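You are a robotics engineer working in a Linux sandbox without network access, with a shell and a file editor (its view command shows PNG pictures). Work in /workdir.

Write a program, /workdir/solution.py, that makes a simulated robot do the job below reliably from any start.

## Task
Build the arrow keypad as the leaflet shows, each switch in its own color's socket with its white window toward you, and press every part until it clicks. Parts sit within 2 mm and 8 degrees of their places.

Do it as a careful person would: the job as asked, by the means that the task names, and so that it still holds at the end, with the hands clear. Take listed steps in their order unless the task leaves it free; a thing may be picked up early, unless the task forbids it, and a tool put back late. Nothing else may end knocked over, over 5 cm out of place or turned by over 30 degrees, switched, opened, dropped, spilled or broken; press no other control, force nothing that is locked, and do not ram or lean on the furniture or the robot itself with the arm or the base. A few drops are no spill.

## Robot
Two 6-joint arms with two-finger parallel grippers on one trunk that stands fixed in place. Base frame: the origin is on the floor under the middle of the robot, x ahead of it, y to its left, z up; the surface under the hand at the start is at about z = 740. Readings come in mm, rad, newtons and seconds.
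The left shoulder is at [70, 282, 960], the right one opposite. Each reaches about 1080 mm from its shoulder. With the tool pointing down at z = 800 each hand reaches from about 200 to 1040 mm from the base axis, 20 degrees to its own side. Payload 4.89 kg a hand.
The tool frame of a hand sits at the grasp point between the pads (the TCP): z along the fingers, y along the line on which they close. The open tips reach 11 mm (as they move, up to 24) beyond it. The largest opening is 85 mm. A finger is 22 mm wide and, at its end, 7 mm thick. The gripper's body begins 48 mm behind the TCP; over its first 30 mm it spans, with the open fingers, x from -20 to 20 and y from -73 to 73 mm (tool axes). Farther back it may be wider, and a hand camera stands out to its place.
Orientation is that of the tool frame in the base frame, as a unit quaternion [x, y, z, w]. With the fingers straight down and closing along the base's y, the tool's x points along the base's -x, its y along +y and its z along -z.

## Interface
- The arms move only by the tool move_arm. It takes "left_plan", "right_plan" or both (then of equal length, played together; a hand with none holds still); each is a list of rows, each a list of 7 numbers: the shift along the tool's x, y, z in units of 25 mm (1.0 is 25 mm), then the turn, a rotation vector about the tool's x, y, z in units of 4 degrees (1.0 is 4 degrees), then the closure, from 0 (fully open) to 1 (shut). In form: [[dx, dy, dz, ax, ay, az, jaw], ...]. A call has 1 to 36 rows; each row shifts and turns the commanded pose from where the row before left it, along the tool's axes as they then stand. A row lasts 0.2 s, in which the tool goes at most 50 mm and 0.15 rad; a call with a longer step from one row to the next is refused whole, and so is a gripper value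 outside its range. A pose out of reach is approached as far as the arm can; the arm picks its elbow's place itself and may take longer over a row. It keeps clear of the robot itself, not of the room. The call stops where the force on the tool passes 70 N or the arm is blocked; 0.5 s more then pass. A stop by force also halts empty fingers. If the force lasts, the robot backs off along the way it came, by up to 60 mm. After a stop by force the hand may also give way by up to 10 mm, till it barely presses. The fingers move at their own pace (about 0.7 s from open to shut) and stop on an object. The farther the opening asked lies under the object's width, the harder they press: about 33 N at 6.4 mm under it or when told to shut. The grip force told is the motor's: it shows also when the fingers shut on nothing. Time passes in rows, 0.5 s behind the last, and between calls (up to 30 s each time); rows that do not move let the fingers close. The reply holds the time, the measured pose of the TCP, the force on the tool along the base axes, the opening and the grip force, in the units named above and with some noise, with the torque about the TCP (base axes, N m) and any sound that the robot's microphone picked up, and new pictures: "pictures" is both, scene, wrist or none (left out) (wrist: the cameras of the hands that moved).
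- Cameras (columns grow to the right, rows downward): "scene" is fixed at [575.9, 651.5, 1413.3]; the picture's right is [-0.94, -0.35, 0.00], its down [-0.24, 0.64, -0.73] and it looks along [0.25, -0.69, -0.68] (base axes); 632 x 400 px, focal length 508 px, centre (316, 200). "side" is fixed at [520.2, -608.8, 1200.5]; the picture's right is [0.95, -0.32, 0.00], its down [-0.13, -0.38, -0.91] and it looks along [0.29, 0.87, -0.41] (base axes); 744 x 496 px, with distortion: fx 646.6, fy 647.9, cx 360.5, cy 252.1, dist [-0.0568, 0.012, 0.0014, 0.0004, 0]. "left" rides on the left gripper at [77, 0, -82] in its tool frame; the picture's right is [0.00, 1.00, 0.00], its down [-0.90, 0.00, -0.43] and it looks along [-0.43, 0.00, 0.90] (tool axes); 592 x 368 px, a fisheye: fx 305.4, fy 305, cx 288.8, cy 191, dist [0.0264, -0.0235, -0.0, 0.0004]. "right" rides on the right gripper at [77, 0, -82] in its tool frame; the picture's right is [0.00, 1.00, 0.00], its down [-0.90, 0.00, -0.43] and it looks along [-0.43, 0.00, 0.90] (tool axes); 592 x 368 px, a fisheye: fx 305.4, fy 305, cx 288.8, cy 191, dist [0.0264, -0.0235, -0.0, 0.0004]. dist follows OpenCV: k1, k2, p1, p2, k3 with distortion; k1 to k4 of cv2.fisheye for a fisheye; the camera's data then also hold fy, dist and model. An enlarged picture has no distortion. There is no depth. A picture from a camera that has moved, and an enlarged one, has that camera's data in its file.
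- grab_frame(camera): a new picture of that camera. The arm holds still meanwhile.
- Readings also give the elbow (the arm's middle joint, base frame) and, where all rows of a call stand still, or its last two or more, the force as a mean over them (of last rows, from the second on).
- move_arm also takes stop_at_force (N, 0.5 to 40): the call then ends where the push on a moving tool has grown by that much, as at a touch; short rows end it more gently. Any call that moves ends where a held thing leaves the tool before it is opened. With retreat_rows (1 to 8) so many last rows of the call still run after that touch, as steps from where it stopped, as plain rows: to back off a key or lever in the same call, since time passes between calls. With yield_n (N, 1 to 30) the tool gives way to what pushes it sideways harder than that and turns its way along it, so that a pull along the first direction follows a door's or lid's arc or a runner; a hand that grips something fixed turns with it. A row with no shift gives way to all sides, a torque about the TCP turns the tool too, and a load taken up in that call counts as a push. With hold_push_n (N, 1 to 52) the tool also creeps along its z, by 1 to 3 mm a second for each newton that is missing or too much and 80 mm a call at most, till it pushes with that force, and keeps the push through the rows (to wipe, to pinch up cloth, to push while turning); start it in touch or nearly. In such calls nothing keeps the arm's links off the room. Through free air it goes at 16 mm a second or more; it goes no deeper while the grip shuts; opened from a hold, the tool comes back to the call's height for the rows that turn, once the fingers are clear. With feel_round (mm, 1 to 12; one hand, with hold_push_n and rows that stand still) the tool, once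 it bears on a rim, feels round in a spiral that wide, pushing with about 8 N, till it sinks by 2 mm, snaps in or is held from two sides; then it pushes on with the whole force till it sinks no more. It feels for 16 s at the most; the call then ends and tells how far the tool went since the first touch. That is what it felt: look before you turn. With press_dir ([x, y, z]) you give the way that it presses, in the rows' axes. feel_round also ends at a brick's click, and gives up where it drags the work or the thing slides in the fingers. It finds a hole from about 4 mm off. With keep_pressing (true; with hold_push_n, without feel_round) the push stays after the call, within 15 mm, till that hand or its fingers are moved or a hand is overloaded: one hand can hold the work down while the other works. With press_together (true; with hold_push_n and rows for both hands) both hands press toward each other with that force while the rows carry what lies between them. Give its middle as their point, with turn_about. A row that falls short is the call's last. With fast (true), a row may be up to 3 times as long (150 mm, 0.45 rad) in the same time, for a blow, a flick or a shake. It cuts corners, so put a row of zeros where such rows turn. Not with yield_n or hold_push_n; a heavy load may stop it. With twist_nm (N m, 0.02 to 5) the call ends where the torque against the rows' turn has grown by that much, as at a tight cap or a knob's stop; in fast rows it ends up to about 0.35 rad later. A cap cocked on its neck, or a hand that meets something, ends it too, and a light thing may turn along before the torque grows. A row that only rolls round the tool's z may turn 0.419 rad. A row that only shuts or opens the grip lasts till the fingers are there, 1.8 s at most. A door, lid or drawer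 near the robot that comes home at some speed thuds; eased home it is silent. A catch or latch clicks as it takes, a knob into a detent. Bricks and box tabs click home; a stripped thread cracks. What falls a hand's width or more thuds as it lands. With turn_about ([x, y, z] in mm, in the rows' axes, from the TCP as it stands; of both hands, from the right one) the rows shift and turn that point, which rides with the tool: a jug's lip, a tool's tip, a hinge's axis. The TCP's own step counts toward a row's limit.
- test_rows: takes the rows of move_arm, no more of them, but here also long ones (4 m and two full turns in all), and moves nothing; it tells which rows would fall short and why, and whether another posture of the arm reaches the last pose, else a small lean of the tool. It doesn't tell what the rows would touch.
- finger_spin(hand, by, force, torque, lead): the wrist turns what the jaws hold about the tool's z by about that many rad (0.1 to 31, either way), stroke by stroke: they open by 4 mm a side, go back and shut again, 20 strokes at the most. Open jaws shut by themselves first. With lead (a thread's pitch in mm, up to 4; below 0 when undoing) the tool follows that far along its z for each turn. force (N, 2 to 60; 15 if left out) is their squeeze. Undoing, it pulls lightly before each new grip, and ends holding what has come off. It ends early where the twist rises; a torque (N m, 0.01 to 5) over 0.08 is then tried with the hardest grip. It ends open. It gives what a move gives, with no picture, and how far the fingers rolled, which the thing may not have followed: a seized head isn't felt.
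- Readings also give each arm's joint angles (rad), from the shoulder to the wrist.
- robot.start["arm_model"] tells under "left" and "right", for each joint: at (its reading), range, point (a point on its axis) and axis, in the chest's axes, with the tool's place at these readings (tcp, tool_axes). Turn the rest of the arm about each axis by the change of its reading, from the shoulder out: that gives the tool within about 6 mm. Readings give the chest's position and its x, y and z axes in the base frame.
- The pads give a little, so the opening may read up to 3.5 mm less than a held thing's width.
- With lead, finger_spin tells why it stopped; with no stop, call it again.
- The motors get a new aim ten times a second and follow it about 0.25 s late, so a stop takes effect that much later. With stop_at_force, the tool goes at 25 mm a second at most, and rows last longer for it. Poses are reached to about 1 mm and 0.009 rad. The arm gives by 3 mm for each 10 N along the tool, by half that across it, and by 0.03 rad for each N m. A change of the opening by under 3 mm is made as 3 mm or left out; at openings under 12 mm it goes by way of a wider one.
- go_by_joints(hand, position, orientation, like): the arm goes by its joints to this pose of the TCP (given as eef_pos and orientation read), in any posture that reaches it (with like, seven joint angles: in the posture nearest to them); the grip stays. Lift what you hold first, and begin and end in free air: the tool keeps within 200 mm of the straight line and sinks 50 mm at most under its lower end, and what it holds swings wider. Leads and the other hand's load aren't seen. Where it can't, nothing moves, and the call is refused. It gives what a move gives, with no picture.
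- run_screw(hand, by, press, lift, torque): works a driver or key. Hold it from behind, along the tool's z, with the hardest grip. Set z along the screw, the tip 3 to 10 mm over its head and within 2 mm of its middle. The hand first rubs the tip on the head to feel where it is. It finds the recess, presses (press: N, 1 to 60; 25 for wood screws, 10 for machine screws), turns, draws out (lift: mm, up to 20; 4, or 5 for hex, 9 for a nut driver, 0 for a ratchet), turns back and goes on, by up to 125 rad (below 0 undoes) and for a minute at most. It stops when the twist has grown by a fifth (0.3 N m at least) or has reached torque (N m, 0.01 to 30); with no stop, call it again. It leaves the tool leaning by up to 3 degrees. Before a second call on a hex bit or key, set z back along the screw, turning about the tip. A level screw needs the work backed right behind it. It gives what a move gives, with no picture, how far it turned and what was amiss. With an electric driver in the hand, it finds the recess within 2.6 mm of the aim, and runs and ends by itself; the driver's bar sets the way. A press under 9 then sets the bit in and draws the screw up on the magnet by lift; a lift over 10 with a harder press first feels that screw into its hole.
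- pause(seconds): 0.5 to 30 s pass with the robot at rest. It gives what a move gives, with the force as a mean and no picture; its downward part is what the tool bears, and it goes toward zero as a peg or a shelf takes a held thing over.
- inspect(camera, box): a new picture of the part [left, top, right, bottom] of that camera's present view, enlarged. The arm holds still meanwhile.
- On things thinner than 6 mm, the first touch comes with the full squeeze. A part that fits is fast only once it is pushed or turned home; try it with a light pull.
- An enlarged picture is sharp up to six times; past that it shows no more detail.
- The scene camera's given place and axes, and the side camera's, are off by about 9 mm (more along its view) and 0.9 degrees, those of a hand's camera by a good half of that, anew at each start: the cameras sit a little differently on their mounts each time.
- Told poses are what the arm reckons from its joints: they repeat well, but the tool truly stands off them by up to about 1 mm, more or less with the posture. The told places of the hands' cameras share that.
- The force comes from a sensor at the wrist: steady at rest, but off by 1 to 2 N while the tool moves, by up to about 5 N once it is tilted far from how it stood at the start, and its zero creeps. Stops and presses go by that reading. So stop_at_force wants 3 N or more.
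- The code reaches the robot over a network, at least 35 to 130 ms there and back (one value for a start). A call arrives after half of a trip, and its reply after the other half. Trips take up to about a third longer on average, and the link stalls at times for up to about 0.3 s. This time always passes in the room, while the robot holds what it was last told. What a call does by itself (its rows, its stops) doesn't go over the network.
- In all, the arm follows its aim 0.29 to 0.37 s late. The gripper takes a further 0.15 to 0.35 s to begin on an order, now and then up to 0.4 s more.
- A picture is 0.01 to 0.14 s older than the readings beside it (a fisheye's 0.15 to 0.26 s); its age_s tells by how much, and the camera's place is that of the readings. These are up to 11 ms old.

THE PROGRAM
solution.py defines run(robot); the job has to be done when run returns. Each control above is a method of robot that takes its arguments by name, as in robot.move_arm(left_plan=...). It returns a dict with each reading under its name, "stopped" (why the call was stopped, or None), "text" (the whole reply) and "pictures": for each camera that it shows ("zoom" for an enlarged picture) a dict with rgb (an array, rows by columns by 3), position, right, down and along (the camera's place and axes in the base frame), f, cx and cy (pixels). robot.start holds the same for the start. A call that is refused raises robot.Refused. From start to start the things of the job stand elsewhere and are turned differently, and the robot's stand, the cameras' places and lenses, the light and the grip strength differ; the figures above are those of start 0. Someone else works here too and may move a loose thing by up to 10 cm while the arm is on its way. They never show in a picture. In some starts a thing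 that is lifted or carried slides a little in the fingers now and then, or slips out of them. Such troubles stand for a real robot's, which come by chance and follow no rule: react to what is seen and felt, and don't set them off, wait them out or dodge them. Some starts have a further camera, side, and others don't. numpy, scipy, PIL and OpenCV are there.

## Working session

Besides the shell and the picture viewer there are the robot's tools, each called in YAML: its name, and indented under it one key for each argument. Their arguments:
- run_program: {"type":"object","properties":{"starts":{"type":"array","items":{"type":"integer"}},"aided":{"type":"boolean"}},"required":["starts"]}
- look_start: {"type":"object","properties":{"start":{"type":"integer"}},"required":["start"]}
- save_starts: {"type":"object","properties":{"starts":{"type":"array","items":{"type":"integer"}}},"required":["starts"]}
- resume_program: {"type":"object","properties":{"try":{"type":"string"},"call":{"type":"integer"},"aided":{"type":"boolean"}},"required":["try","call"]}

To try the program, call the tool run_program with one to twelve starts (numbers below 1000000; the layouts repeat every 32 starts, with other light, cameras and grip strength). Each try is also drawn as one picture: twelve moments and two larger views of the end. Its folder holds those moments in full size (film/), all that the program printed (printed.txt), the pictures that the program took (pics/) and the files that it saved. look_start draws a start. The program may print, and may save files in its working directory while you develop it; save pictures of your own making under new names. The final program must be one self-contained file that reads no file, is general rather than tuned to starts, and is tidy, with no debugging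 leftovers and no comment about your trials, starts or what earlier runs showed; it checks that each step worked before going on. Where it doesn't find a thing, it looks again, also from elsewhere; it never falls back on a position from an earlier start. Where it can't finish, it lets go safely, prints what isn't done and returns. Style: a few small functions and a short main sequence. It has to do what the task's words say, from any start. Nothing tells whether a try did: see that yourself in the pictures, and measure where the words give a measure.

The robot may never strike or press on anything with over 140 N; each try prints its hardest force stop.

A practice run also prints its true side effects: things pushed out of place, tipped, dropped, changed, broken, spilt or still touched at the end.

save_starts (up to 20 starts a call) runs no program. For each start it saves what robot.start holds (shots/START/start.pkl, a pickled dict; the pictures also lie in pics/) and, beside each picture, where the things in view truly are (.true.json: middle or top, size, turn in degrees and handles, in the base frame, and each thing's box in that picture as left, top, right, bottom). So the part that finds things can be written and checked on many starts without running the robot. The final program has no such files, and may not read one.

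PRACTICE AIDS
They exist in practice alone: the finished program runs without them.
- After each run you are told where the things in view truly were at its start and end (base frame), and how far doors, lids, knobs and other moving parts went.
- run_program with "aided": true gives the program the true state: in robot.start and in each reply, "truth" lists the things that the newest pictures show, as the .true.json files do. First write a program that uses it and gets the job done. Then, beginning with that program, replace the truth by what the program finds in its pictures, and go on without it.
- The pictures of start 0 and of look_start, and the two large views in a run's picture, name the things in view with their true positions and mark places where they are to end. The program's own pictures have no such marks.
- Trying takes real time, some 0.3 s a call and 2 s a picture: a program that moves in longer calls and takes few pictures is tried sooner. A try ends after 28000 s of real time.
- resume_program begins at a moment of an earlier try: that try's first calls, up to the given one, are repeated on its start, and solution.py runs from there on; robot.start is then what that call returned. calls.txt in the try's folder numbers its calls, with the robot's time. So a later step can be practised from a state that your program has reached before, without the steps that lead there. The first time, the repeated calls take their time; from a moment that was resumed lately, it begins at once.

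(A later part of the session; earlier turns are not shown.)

```bash
cd /workdir; cat > rb.py <<'E'
import numpy as np, cv2, pickle
from scipy.spatial.transform import Rotation as Rot
DOWN=Rot.from_quat([0,1,0,0])
class R:
    def __init__(s,robot):
        s.r=robot; s.last=robot.start; s.jaw={'left':0.,'right':0.}
    def pose(s,h):
        return np.array(s.last[h+'_eef_pos'],float),Rot.from_quat(s.last[h+'_orientation'])
    def rows(s,h,p,q,jaw,step=45.,p0=None,q0=None):
        if p0 is None: p0,q0=s.pose(h)
        rv=(q0.inv()*q).as_rotvec()
        n=int(max(1,np.ceil(np.linalg.norm(p-p0)/step),np.ceil(np.linalg.norm(rv)/0.14)))
        rows=[];qc=q0
        for i in range(n):
            rows.append([*(qc.inv().apply((p-p0)/n)/25),*(np.degrees(rv/n)/4),jaw]); qc=qc*Rot.from_rotvec(rv/n)
        return [[float(v) for v in r] for r in rows]
    def go(s,h,p,q,jaw=None,step=45.,**k):
        if jaw is not None: s.jaw[h]=jaw
        rows=s.rows(h,np.array(p,float),q,s.jaw[h],step)
        while rows:
            s.last=s.r.move_arm(**{h+'_plan':rows[:36]},**k); rows=rows[36:]
            if s.last['stopped']: print('stopped',s.last['stopped']); break
        return s.last
def save(name,pic):
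    cv2.imwrite(name+'.png',pic['rgb'][:,:,::-1]); pickle.dump(pic,open(name+'.pkl','wb'))
E
cat > solution.py <<'E'
import sys; sys.path.insert(0,'/workdir')
from rb import *
def run(robot):
    a=R(robot)
    r=robot.inspect(camera='side',box=[460,90,744,300]); print(r['text']); print({k:(v if k!='rgb' else v.shape) for k,v in r['pictures']['zoom'].items()})
    # camera faces leaflet
    q=Rot.from_euler('z',180,degrees=True)*DOWN
    r=a.go('right',[760,-30,960],Rot.from_euler('y',-25,degrees=True)*DOWN,pictures='wrist'); print(r['text'])
    for box in ([150,150,450,368],[150,60,450,260],[200,100,400,240]):
        robot.inspect(camera='right',box=box)
    r=a.go('right',[760,30,850],Rot.from_euler('y',15,degrees=True)*DOWN,pictures='wrist'); print(r['text'])
    r=robot.inspect(camera='right',box=[190,60,390,260]);print({k:(v if k!='rgb' else v.shape) for k,v in r['pictures']['zoom'].items()})
E
```

```text
(no output)
```

run_program:
  starts: [0]
  aided: true

```text
start 0: the program ran to its end; ended at 4 s after 7 calls; force stops 0; side effects: none; picture: runs/003_start0/film.png
truly, at the start (base frame, mm): keypad case middle [755.0, 30.0, 766.0], turned -90.0 degrees; purple controller module middle [730.0, -95.0, 757.0], turned -132.0 degrees; display module middle [811.0, -145.0, 756.0], turned -95.0 degrees; blue key switch middle [781.0, 268.0, 749.0], turned 90.0 degrees; red key switch middle [864.0, 33.0, 759.0], turned -15.0 degrees; yellow key switch middle [584.0, 136.0, 749.0], turned 109.0 degrees; green key switch middle [896.0, 0.0, 748.0], turned -5.0 degrees; blue keycap middle [618.0, 150.0, 748.0], turned -153.0 degrees; red keycap middle [836.0, 89.0, 756.0], turned 13.0 degrees; yellow keycap middle [834.0, 237.0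, 756.0], turned -49.0 degrees; green keycap middle [754.0, 305.0, 746.0], turned -61.0 degrees; knurled knob middle [666.0, 153.0, 758.0], turned 173.0 degrees; knurled knob middle [894.0, -92.0, 750.0], turned -88.0 degrees; blue usb lead middle [690.0, 390.0, 743.0]; blue usb plug middle [792.0, 358.0, 745.0], turned -90.0 degrees; blue usb plug middle [792.0, 422.0, 745.0], turned -90.0 degrees
truly, at the end (base frame, mm): keypad case middle [755.0, 30.0, 766.0], turned -90.0 degrees; purple controller module middle [730.0, -95.0, 757.0], turned -132.0 degrees; display module middle [811.0, -145.0, 756.0], turned -95.0 degrees; blue key switch middle [781.0, 268.0, 749.0], turned 90.0 degrees; red key switch middle [864.0, 33.0, 759.0], turned -15.0 degrees; yellow key switch middle [584.0, 136.0, 749.0], turned 109.0 degrees; green key switch middle [896.0, 0.0, 748.0], turned -5.0 degrees; blue keycap middle [618.0, 150.0, 748.0], turned -153.0 degrees; red keycap middle [836.0, 89.0, 756.0], turned 13.0 degrees; yellow keycap middle [834.0, 237.0, 756.0], turned -49.0 degrees; green keycap middle [754.0, 305.0, 746.0], turned -61.0 degrees; knurled knob middle [666.0, 153.0, 758.0], turned 173.0 degrees; knurled knob middle [894.0, -92.0, 750.0], turned -88.0 degrees; teal kit board middle [755.0, 30.0, 748.0], turned -90.0 degrees; keypad leaflet middle [1027.0, 26.0, 873.0], turned -91.0 degrees; blue usb lead middle [690.0, 390.0, 743.0]
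2.33 times; it has an f, cx and cy of its own
{'position': array([ 520.2, -608.8, 1200.5]), 'right': array([ 0.9483, -0.3174,  0.    ]), 'down': array([-0.1288, -0.3849, -0.9139]), 'along': array([ 0.2901,  0.8667, -0.4058]), 'f': 1509.0, 'cx': -179.0, 'cy': 387.2, 'age_s': 0.059, 'rgb': (500, 744, 3)}
time: 2.2
left_eef_pos: [610.4, 323.8, 997.9]
left_orientation: [0.0, 1.0, 0.0, 0.0]
left_wrist_force: [0.2, -0.3, -0.3]
left_torque: [0.04, 0.03, -0.02]
left_width: 85.2
left_finger_force: 0.0
left_joint angles: [-0.07, 0.18, 0.0, 1.752, 1.932, 1.571, -0.068]
left_elbow: [136.0, 418.1, 1377.8]
right_eef_pos: [759.7, -29.3, 960.5]
right_orientation: [0.001, 0.977, -0.002, 0.214]
right_wrist_force: [0.8, -0.3, 0.6]
right_torque: [0.05, 0.11, 0.04]
right_width: 85.2
right_finger_force: 0.0
right_joint angles: [0.391, 0.637, 0.0, 1.354, 2.393, 1.735, 0.361]
right_elbow: [291.0, -317.0, 1301.0]
right joints allow a turn about the tool's z of: [2.618, -3.316]
chest position: [0.1, 0.0, 959.8]
chest axes: [[1.0, 0.0001, 0.0001], [-0.0001, 1.0, -0.0001], [-0.0001, 0.0001, 1.0]]
time: 4.3
left_eef_pos: [610.7, 323.6, 997.8]
left_orientation: [0.0, 1.0, 0.0, 0.0]
left_wrist_force: [0.1, -0.3, -0.2]
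left_torque: [0.04, 0.02, 0.0]
left_width: 85.2
left_finger_force: 0.2
left_joint angles: [-0.07, 0.18, 0.0, 1.752, 1.932, 1.571, -0.068]
left_elbow: [136.0, 418.1, 1377.8]
right_eef_pos: [760.9, 30.2, 850.2]
right_orientation: [-0.001, 0.992, 0.002, -0.128]
right_wrist_force: [-0.6, 0.4, -0.1]
right_torque: [-0.06, -0.11, 0.03]
right_width: 85.2
right_finger_force: 0.0
right_joint angles: [0.38, 1.141, 0.0, 0.504, 1.408, 1.473, 0.367]
right_elbow: [416.0, -269.9, 1136.9]
right joints allow a turn about the tool's z of: [2.618, -3.316]
chest position: [0.3, -0.1, 959.8]
chest axes: [[1.0, 0.0001, -0.0001], [-0.0001, 1.0, 0.0], [0.0001, 0.0, 1.0]]
{'position': array([707.9,  27.3, 948.6]), 'right': array([-8.0e-04,  1.0e+00,  4.3e-03]), 'down': array([ 0.9822, -0.    ,  0.1874]), 'along': array([ 0.1874,  0.0044, -0.9822]), 'f': 820.5, 'cx': 292.0, 'cy': 392.6, 'age_s': 0.178, 'rgb': (592, 592, 3)}
```

```bash
cd /workdir; ls -R runs/003_start0; cat runs/003_start0/calls.txt | cut -c1-200; ls runs
```

```text
runs/003_start0:
calls.txt
film
film.png
pics
printed.txt
solution.py

runs/003_start0/film:
00_0s.png
01_0s.png
02_0s.png
03_0s.png
04_0s.png
05_0s.png
06_4s.png
07_4s.png
08_4s.png
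09_4s.png
10_4s.png
11_4s.png

runs/003_start0/pics:
000_left.json
000_left.png
000_right.json
000_right.png
000_scene.json
000_scene.png
000_side.json
000_side.png
001_zoom.json
001_zoom.png
002_right.json
002_right.png
003_zoom.json
003_zoom.png
004_zoom.json
004_zoom.png
005_zoom.json
005_zoom.png
006_right.json
006_right.png
007_zoom.json
007_zoom.png
1 0.1 s inspect
2 2.2 s move_arm
3 2.3 s inspect
4 2.3 s inspect
5 2.4 s inspect
6 4.3 s move_arm
7 4.3 s inspect
003_start0
```

View /workdir/runs/003_start0/film.png

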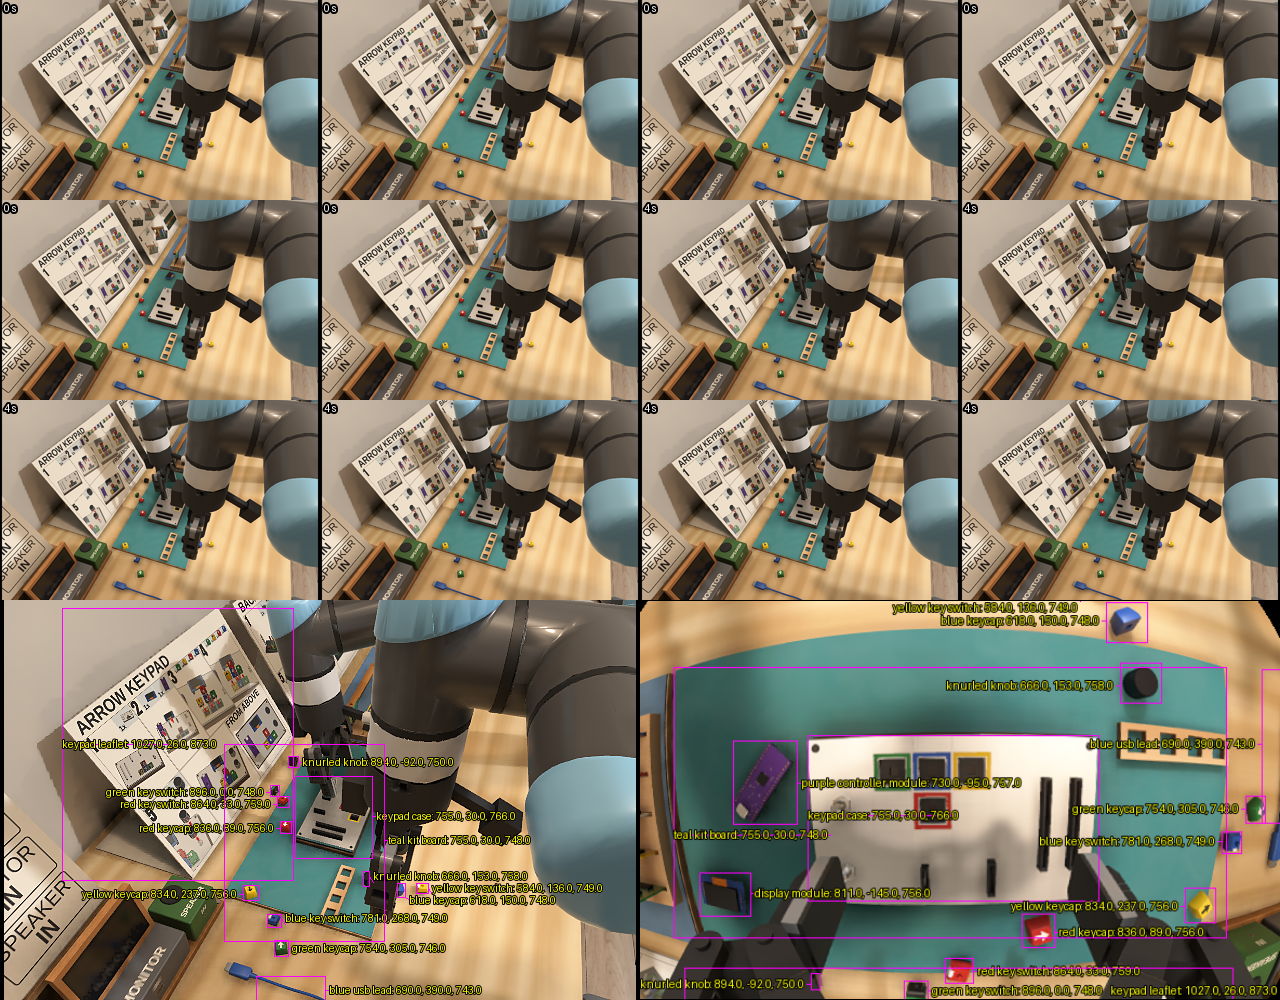

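View /workdir/runs/003_start0/pics/002_right.png

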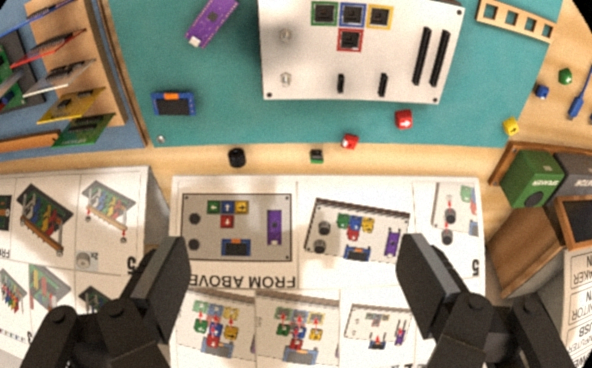

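View /workdir/runs/003_start0/pics/003_zoom.png

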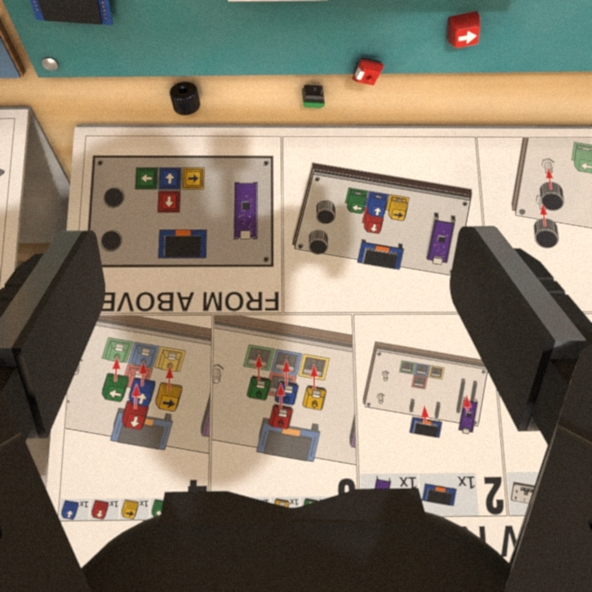

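View /workdir/runs/003_start0/pics/007_zoom.png

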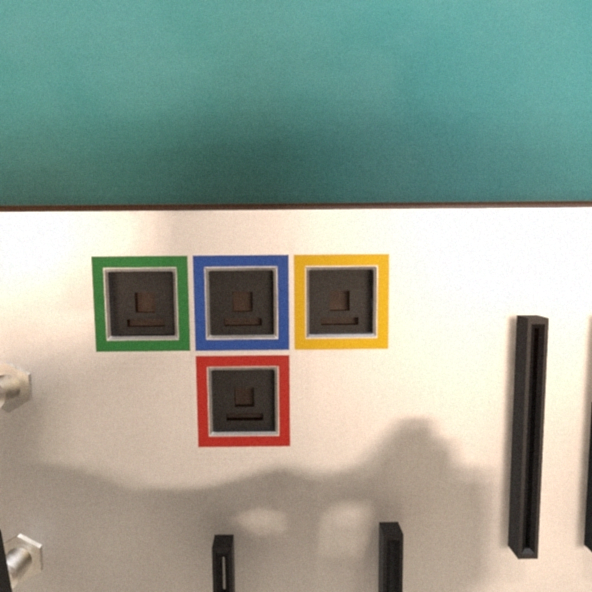

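```bash
cd /workdir; cat >> rb.py <<'E'
def project(pic,P):
    d=np.atleast_2d(P)-pic['position']
    x,y,z=d@pic['right'],d@pic['down'],d@pic['along']
    if pic.get('model')=='fisheye':
        r=np.hypot(x,y)+1e-9; t=np.arctan2(r,z); k=pic['dist']
        td=t*(1+k[0]*t**2+k[1]*t**4+k[2]*t**6+k[3]*t**8)
        return np.stack([pic['cx']+pic['f']*td*x/r,pic['cy']+pic['fy']*td*y/r],-1)
    return np.stack([pic['cx']+pic['f']*x/z,pic['cy']+pic.get('fy',pic['f'])*y/z],-1)
CAMP=np.array([77,0,-82.]); CAMA=np.array([-.43,0,.903])
def look_pose(target,dist,yaw=0,pitch=25.5):
    """tool pose so that camera axis hits target; pitch=25.5 -> camera straight down"""
    q=Rot.from_euler('z',yaw,degrees=True)*Rot.from_euler('y',pitch,degrees=True)*DOWN
    cam=np.array(target,float)-dist*q.apply(CAMA)
    return cam-q.apply(CAMP),q
E
cat > solution.py <<'E'
import sys; sys.path.insert(0,'/workdir')
from rb import *
def run(robot):
    a=R(robot)
    r=a.go('right',[780,20,1020],Rot.from_euler('y',-65,degrees=True)*DOWN,pictures='wrist'); print(r['text'])
    pic=r['pictures']['right']
    def z(name,P,w):
        u,v=project(pic,np.array(P,float))[0]
        b=[int(max(0,u-w)),int(max(0,v-w)),int(min(592,u+w)),int(min(368,v+w))]
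        r=robot.inspect(camera='right',box=b); save(name,r['pictures']['zoom'])
    z('all',[1027,26,873],150)
    r=a.go('right',[820,20,1060],Rot.from_euler('y',-55,degrees=True)*DOWN,pictures='wrist'); print(r['text'])
    pic=r['pictures']['right']
    z('all2',[1027,26,873],150)
    for i,y in enumerate((140,65,-10,-85)):
        z(f'top{i}',[1055,y,920],50)
    for i,y in enumerate((140,40,-70)):
        z(f'bot{i}',[985,y,800],50)
E
```

```text
(no output)
```

run_program:
  starts: [0]
  aided: true

```text
start 0: the program ran to its end; ended at 4 s after 11 calls; force stops 0; side effects: none; picture: runs/004_start0/film.png
truly, at the start (base frame, mm): keypad case middle [755.0, 30.0, 766.0], turned -90.0 degrees; purple controller module middle [730.0, -95.0, 757.0], turned -132.0 degrees; display module middle [811.0, -145.0, 756.0], turned -95.0 degrees; blue key switch middle [781.0, 268.0, 749.0], turned 90.0 degrees; red key switch middle [864.0, 33.0, 759.0], turned -15.0 degrees; yellow key switch middle [584.0, 136.0, 749.0], turned 109.0 degrees; green key switch middle [896.0, 0.0, 748.0], turned -5.0 degrees; blue keycap middle [618.0, 150.0, 748.0], turned -153.0 degrees; red keycap middle [836.0, 89.0, 756.0], turned 13.0 degrees; yellow keycap middle [834.0, 237.0, 756.0], turned -49.0 degrees; green keycap middle [754.0, 305.0, 746.0], turned -61.0 degrees; knurled knob middle [666.0, 153.0, 758.0], turned 173.0 degrees; knurled knob middle [894.0, -92.0, 750.0], turned -88.0 degrees; blue usb lead middle [690.0, 390.0, 743.0]; blue usb plug middle [792.0, 358.0, 745.0], turned -90.0 degrees; blue usb plug middle [792.0, 422.0, 745.0], turned -90.0 degrees
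truly, at the end (base frame, mm): keypad case middle [755.0, 30.0, 766.0], turned -90.0 degrees; purple controller module middle [730.0, -95.0, 757.0], turned -132.0 degrees; display module middle [811.0, -145.0, 756.0], turned -95.0 degrees; blue key switch middle [781.0, 268.0, 749.0], turned 90.0 degrees; red key switch middle [864.0, 33.0, 759.0], turned -15.0 degrees; yellow key switch middle [584.0, 136.0, 749.0], turned 109.0 degrees; green key switch middle [896.0, 0.0, 748.0], turned -5.0 degrees; blue keycap middle [618.0, 150.0, 748.0], turned -153.0 degrees; red keycap middle [836.0, 89.0, 756.0], turned 13.0 degrees; yellow keycap middle [834.0, 237.0, 756.0], turned -49.0 degrees; green keycap middle [754.0, 305.0, 746.0], turned -61.0 degrees; knurled knob middle [666.0, 153.0, 758.0], turned 173.0 degrees; knurled knob middle [894.0, -92.0, 750.0], turned -88.0 degrees; blue usb lead middle [690.0, 390.0, 743.0]; keypad leaflet middle [1027.0, 26.0, 873.0], turned -91.0 degrees; blue usb plug middle [792.0, 358.0, 745.0], turned -90.0 degrees
time: 2.5
left_eef_pos: [610.5, 323.6, 998.0]
left_orientation: [0.0, 1.0, 0.0, 0.0]
left_wrist_force: [0.9, -0.7, -0.5]
left_torque: [0.11, 0.13, 0.0]
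left_width: 85.2
left_finger_force: 0.0
left_joint angles: [-0.07, 0.18, 0.0, 1.752, 1.932, 1.571, -0.068]
left_elbow: [136.0, 418.1, 1377.8]
right_eef_pos: [779.7, 20.0, 1020.5]
right_orientation: [0.002, 0.844, -0.001, 0.537]
right_wrist_force: [1.0, -1.8, -3.1]
right_torque: [0.14, -0.37, 0.27]
right_width: 85.2
right_finger_force: 0.0
right_joint angles: [0.52, 0.756, 0.0, 1.454, 3.283, 2.042, 0.243]
right_elbow: [310.0, -269.0, 1269.0]
right joints allow a turn about the tool's z of: [2.793, -3.142]
chest position: [0.2, -0.1, 959.8]
chest axes: [[1.0, 0.0001, 0.0], [-0.0001, 1.0, 0.0], [0.0, 0.0, 1.0]]
time: 3.7
left_eef_pos: [610.6, 323.5, 997.9]
left_orientation: [0.0, 1.0, 0.0, 0.0]
left_wrist_force: [0.7, -0.3, -0.6]
left_torque: [0.03, 0.1, 0.0]
left_width: 85.2
left_finger_force: 0.2
left_joint angles: [-0.068, 0.18, 0.0, 1.752, 1.932, 1.571, -0.068]
left_elbow: [136.0, 418.1, 1377.8]
right_eef_pos: [819.8, 19.8, 1059.5]
right_orientation: [-0.001, 0.886, 0.0, 0.463]
right_wrist_force: [1.9, -1.2, -2.0]
right_torque: [0.14, -0.1, 0.17]
right_width: 85.2
right_finger_force: 0.0
right_joint angles: [0.475, 0.721, 0.0, 1.271, 2.901, 1.953, 0.284]
right_elbow: [306.0, -284.9, 1278.9]
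right joints allow a turn about the tool's z of: [2.618, -3.316]
chest position: [0.2, -0.1, 959.8]
chest axes: [[1.0, 0.0, 0.0], [0.0, 1.0, 0.0], [0.0, 0.0, 1.0]]
```

```bash
cd /workdir; ls . runs/004_start0; cat > mont.py <<'E'
import sys,cv2,numpy as np
def mont(files,cols,size=None,rot=False,label=False):
    ims=[cv2.imread(f) if isinstance(f,str) else f for f in files]
    if rot: ims=[np.ascontiguousarray(i[::-1,::-1]) for i in ims]
    if size: ims=[cv2.resize(i,(size,int(i.shape[0]*size/i.shape[1])),interpolation=cv2.INTER_AREA if size<i.shape[1] else cv2.INTER_CUBIC) for i in ims]
    h=max(i.shape[0] for i in ims); w=max(i.shape[1] for i in ims)
    out=np.zeros((h*((len(ims)+cols-1)//cols),w*cols,3),np.uint8)
    for k,i in enumerate(ims):
        i=i.copy()
        if label and isinstance(files[k],str): cv2.putText(i,files[k].split('/')[-1][:-4],(3,14),0,.5,(255,0,255),1)
        out[k//cols*h:k//cols*h+i.shape[0],k%cols*w:k%cols*w+i.shape[1]]=i
    return out
if __name__=='__main__':
    out,cols,size,fl=sys.argv[1:5]
    cv2.imwrite(out,mont(sys.argv[5:],int(cols),int(size),'r' in fl,'l' in fl))
E
mkdir -p v; python3 mont.py v/a.png 2 0 r runs/004_start0/pics/00[24]_zoom.png;  python3 mont.py v/b.png 3 0 r runs/004_start0/pics/00[56789]_zoom.png runs/004_start0/pics/01[01]_zoom.png
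```

```text
.:
__pycache__
pics
rb.py
runs
shots
solution.py
start0

runs/004_start0:
all.pkl
all.png
all2.pkl
all2.png
bot0.pkl
bot0.png
bot1.pkl
bot1.png
bot2.pkl
bot2.png
calls.txt
film
film.png
pics
printed.txt
solution.py
top0.pkl
top0.png
top1.pkl
top1.png
top2.pkl
top2.png
top3.pkl
top3.png
```

View /workdir/v/a.png

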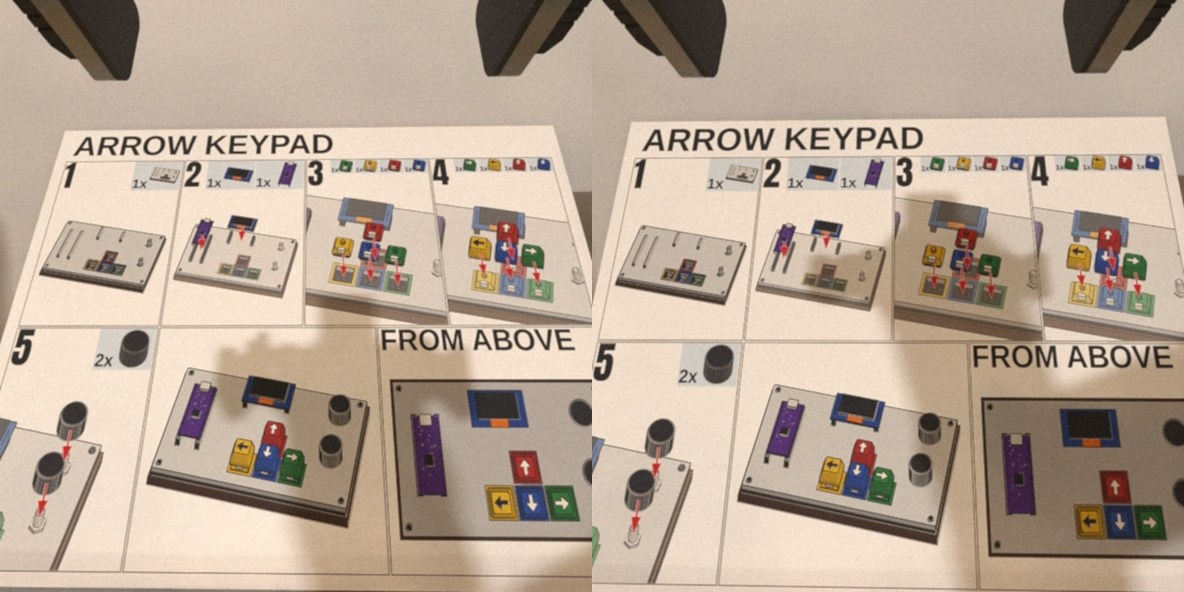

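View /workdir/v/b.png

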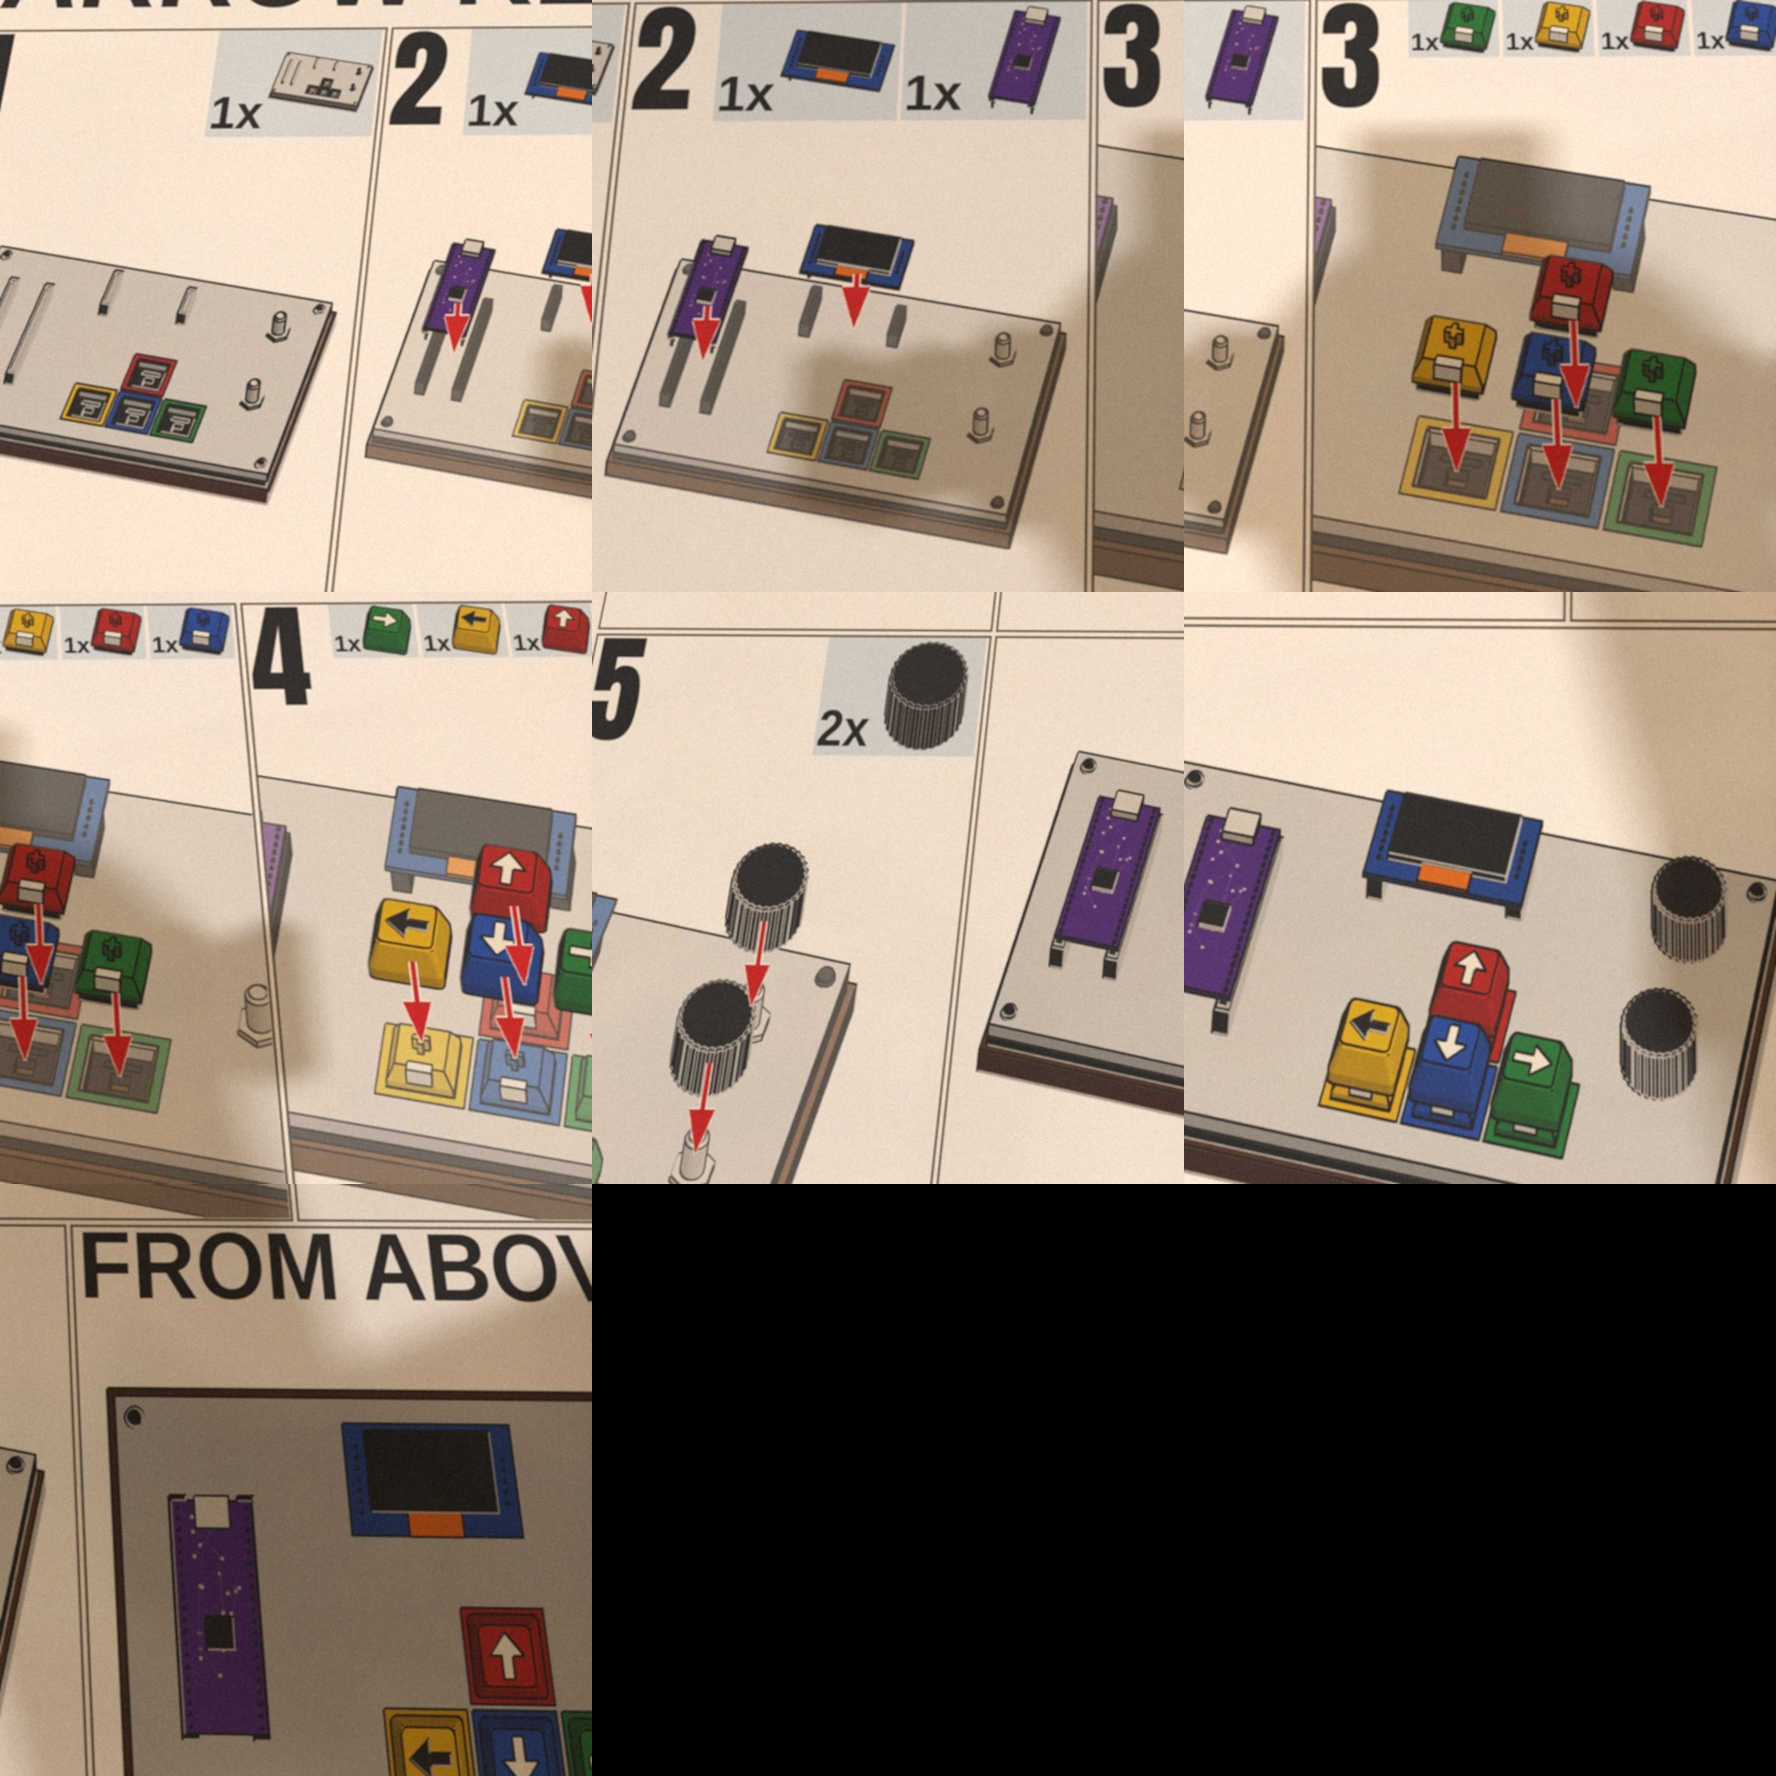

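```bash
cd /workdir; python3 mont.py v/a.png 3 600 l shots/{1,2,3,4,5,7,8,11,12,14,22,28}/pics/000_side.png; ls shots/*/pics/000_side.png | wc -l
```

```text
32
```

View /workdir/v/a.png

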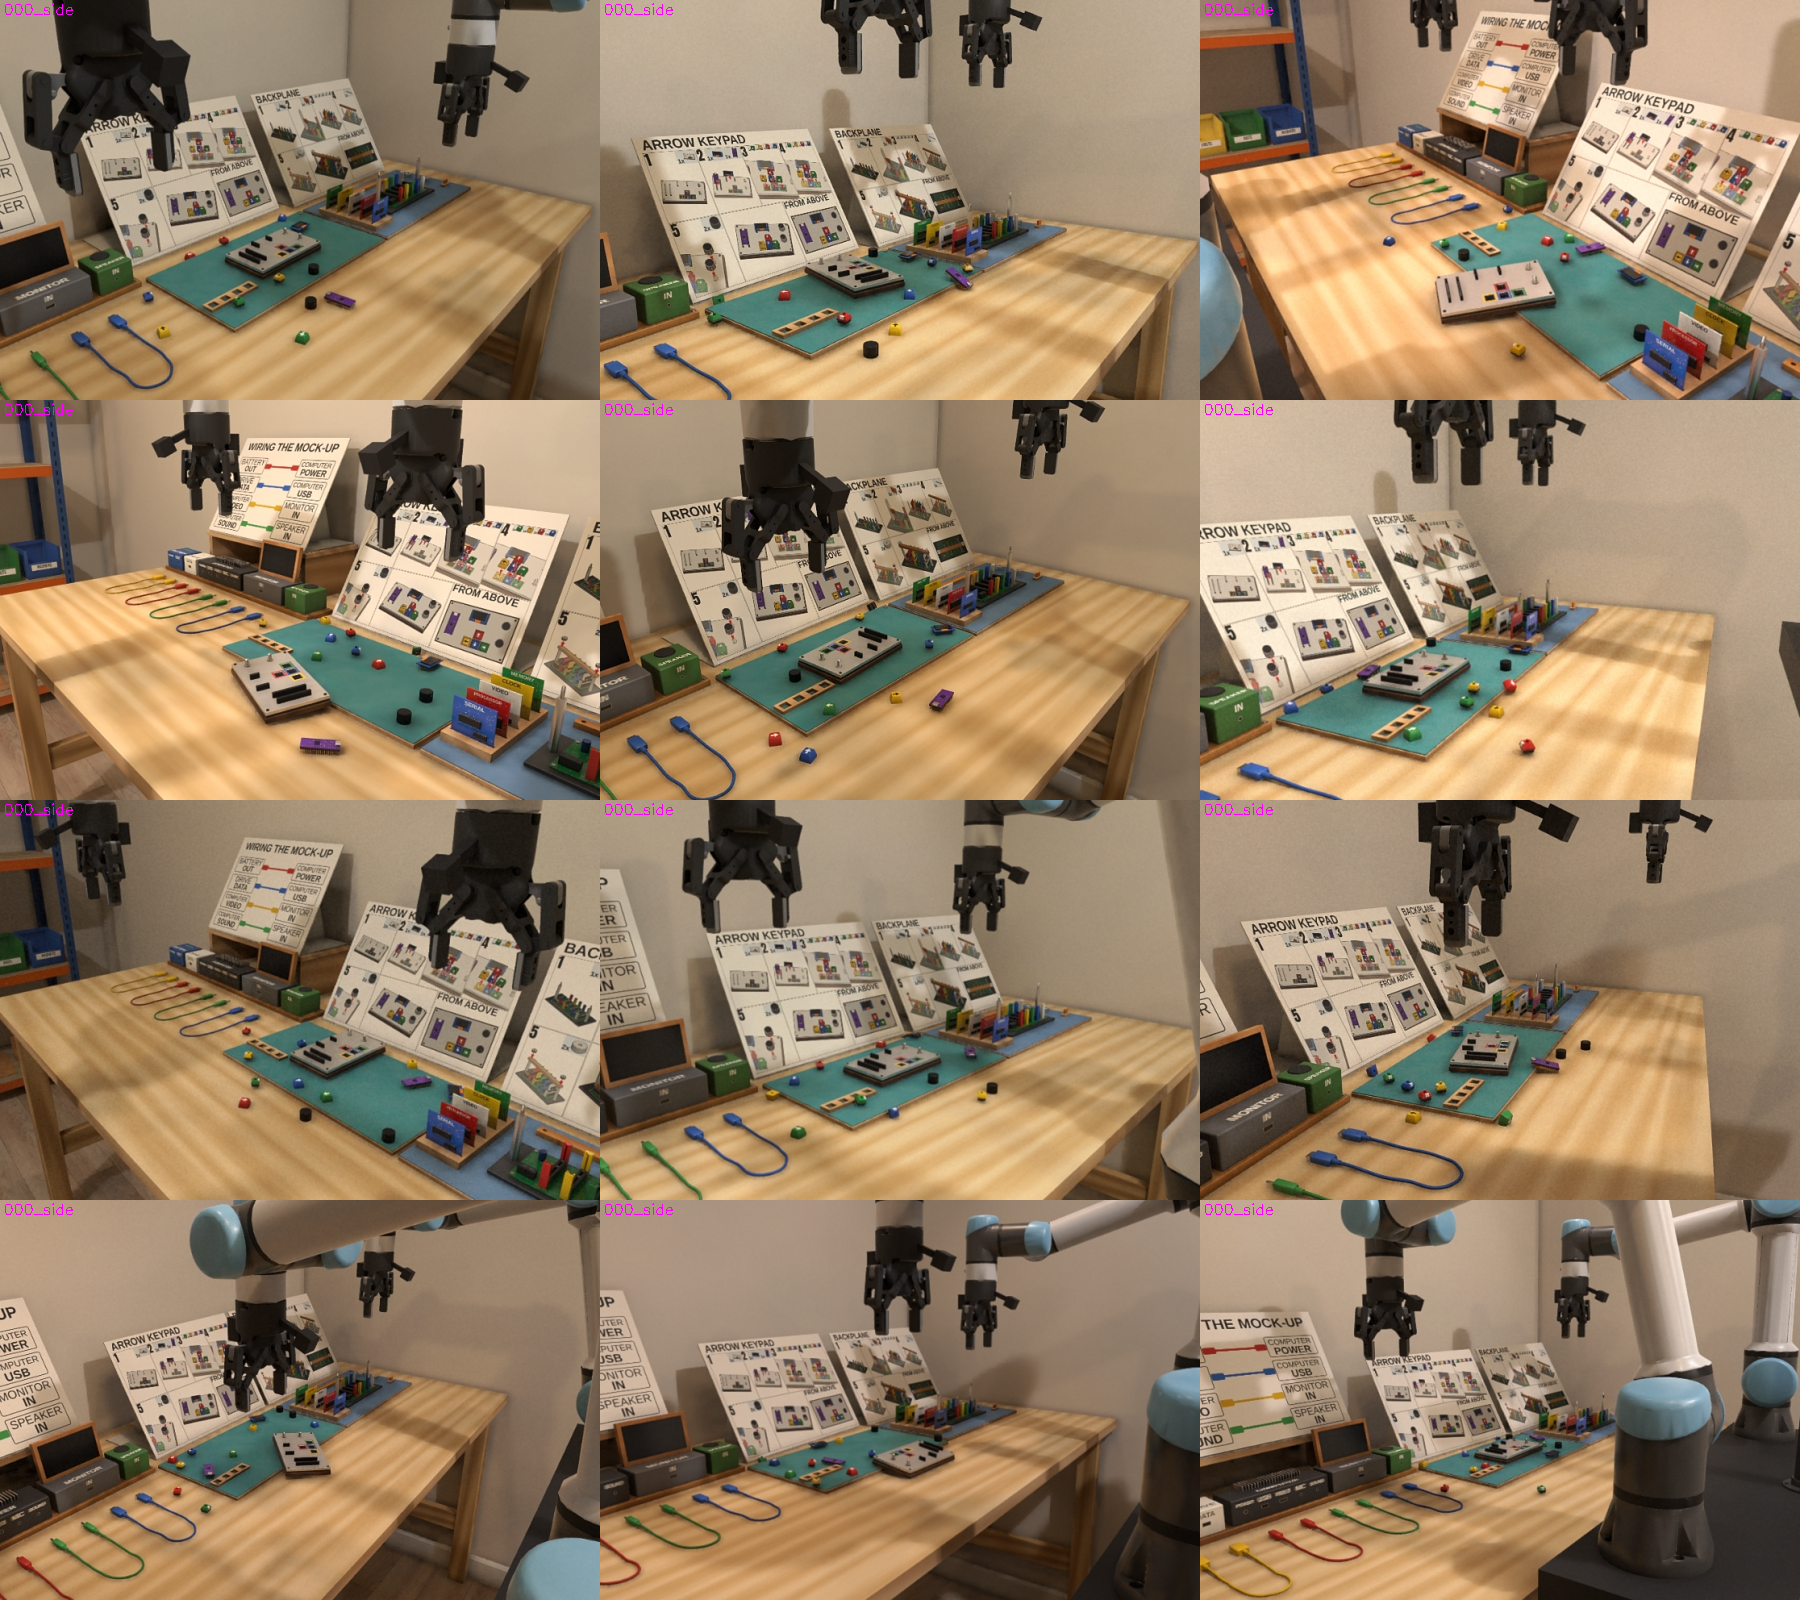

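look_start:
  start: 4

```text
time: 0.0
left_eef_pos: [620.2, 194.3, 1013.9]
left_orientation: [0.0, 1.0, 0.0, 0.0]
left_wrist_force: [0.0, 0.0, 0.0]
left_torque: [0.0, 0.0, 0.0]
left_width: 85.1
left_finger_force: 0.0
left_joint angles: [0.159, 0.271, 0.0, 1.593, 1.866, 1.571, 0.159]
left_elbow: [171.0, 395.1, 1370.1]
right_eef_pos: [638.6, -220.3, 1006.2]
right_orientation: [0.0, 1.0, 0.0, 0.0]
right_wrist_force: [0.0, 0.0, 0.0]
right_torque: [0.0, 0.0, 0.0]
right_width: 85.1
right_finger_force: 0.1
right_joint angles: [0.112, 0.295, 0.0, 1.583, 1.878, 1.571, 0.112]
right_elbow: [181.9, -399.0, 1366.8]
chest position: [0.1, -0.1, 959.9]
chest axes: [[1.0, -0.0002, 0.0], [0.0002, 1.0, 0.0], [0.0, 0.0, 1.0]]
pictures: runs/005_start4/pics/000_scene.png, runs/005_start4/pics/000_right.png, runs/005_start4/pics/000_left.png, runs/005_start4/pics/000_side.png
```

View /workdir/runs/005_start4/pics/000_side.png

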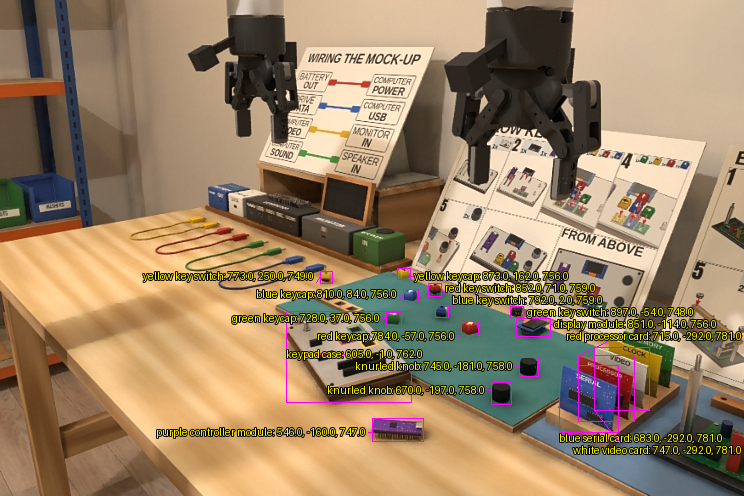

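```bash
cd /workdir; cat > solution.py <<'E'
import sys; sys.path.insert(0,'/workdir')
from rb import *
import json
def run(robot):
    a=R(robot)
    T={}
    for t in robot.start['truth']: T.setdefault(t['name'],[]).append(t)
    print(robot.start['truth'][:2])
    a.go('left',[450,450,1000],DOWN,pictures='none')
    def z(name,P,w=31):
        pic=a.last['pictures']['right']
        u,v=project(pic,np.array(P,float))[0]
        b=[int(max(0,u-w*1.6)),int(max(0,v-w)),int(min(592,u+w*1.6)),int(min(368,v+w))]
        r=robot.inspect(camera='right',box=b); p=r['pictures']['zoom']; p['tcp']=a.pose('right')[0]; p['q']=a.pose('right')[1].as_quat(); save(name,p)
        return r
    def view(name,P,yaw,pitch,dist=150,w=31):
        p,q=look_pose(P,dist,yaw,pitch)
        a.go('right',p,q,pictures='wrist'); return z(name,P,w)
    for nm,k in (('yellow key switch',0),('green key switch',0),('blue keycap',0),('red keycap',0),('knurled knob',1),('display module',0),('purple controller module',0)):
        P=np.array(T[nm][k]['centre'])
        w=50 if 'module' in nm else 31
        nm=nm.replace(' ','_')
        for i,(yaw,pitch) in enumerate(((0,22),(0,-22),(80,-22),(-80,-22))):
            r=view(f'{nm}_{i}',P,yaw,pitch,175,w)
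    print(r['text'],r.get('truth'))
E
```

```text
(no output)
```

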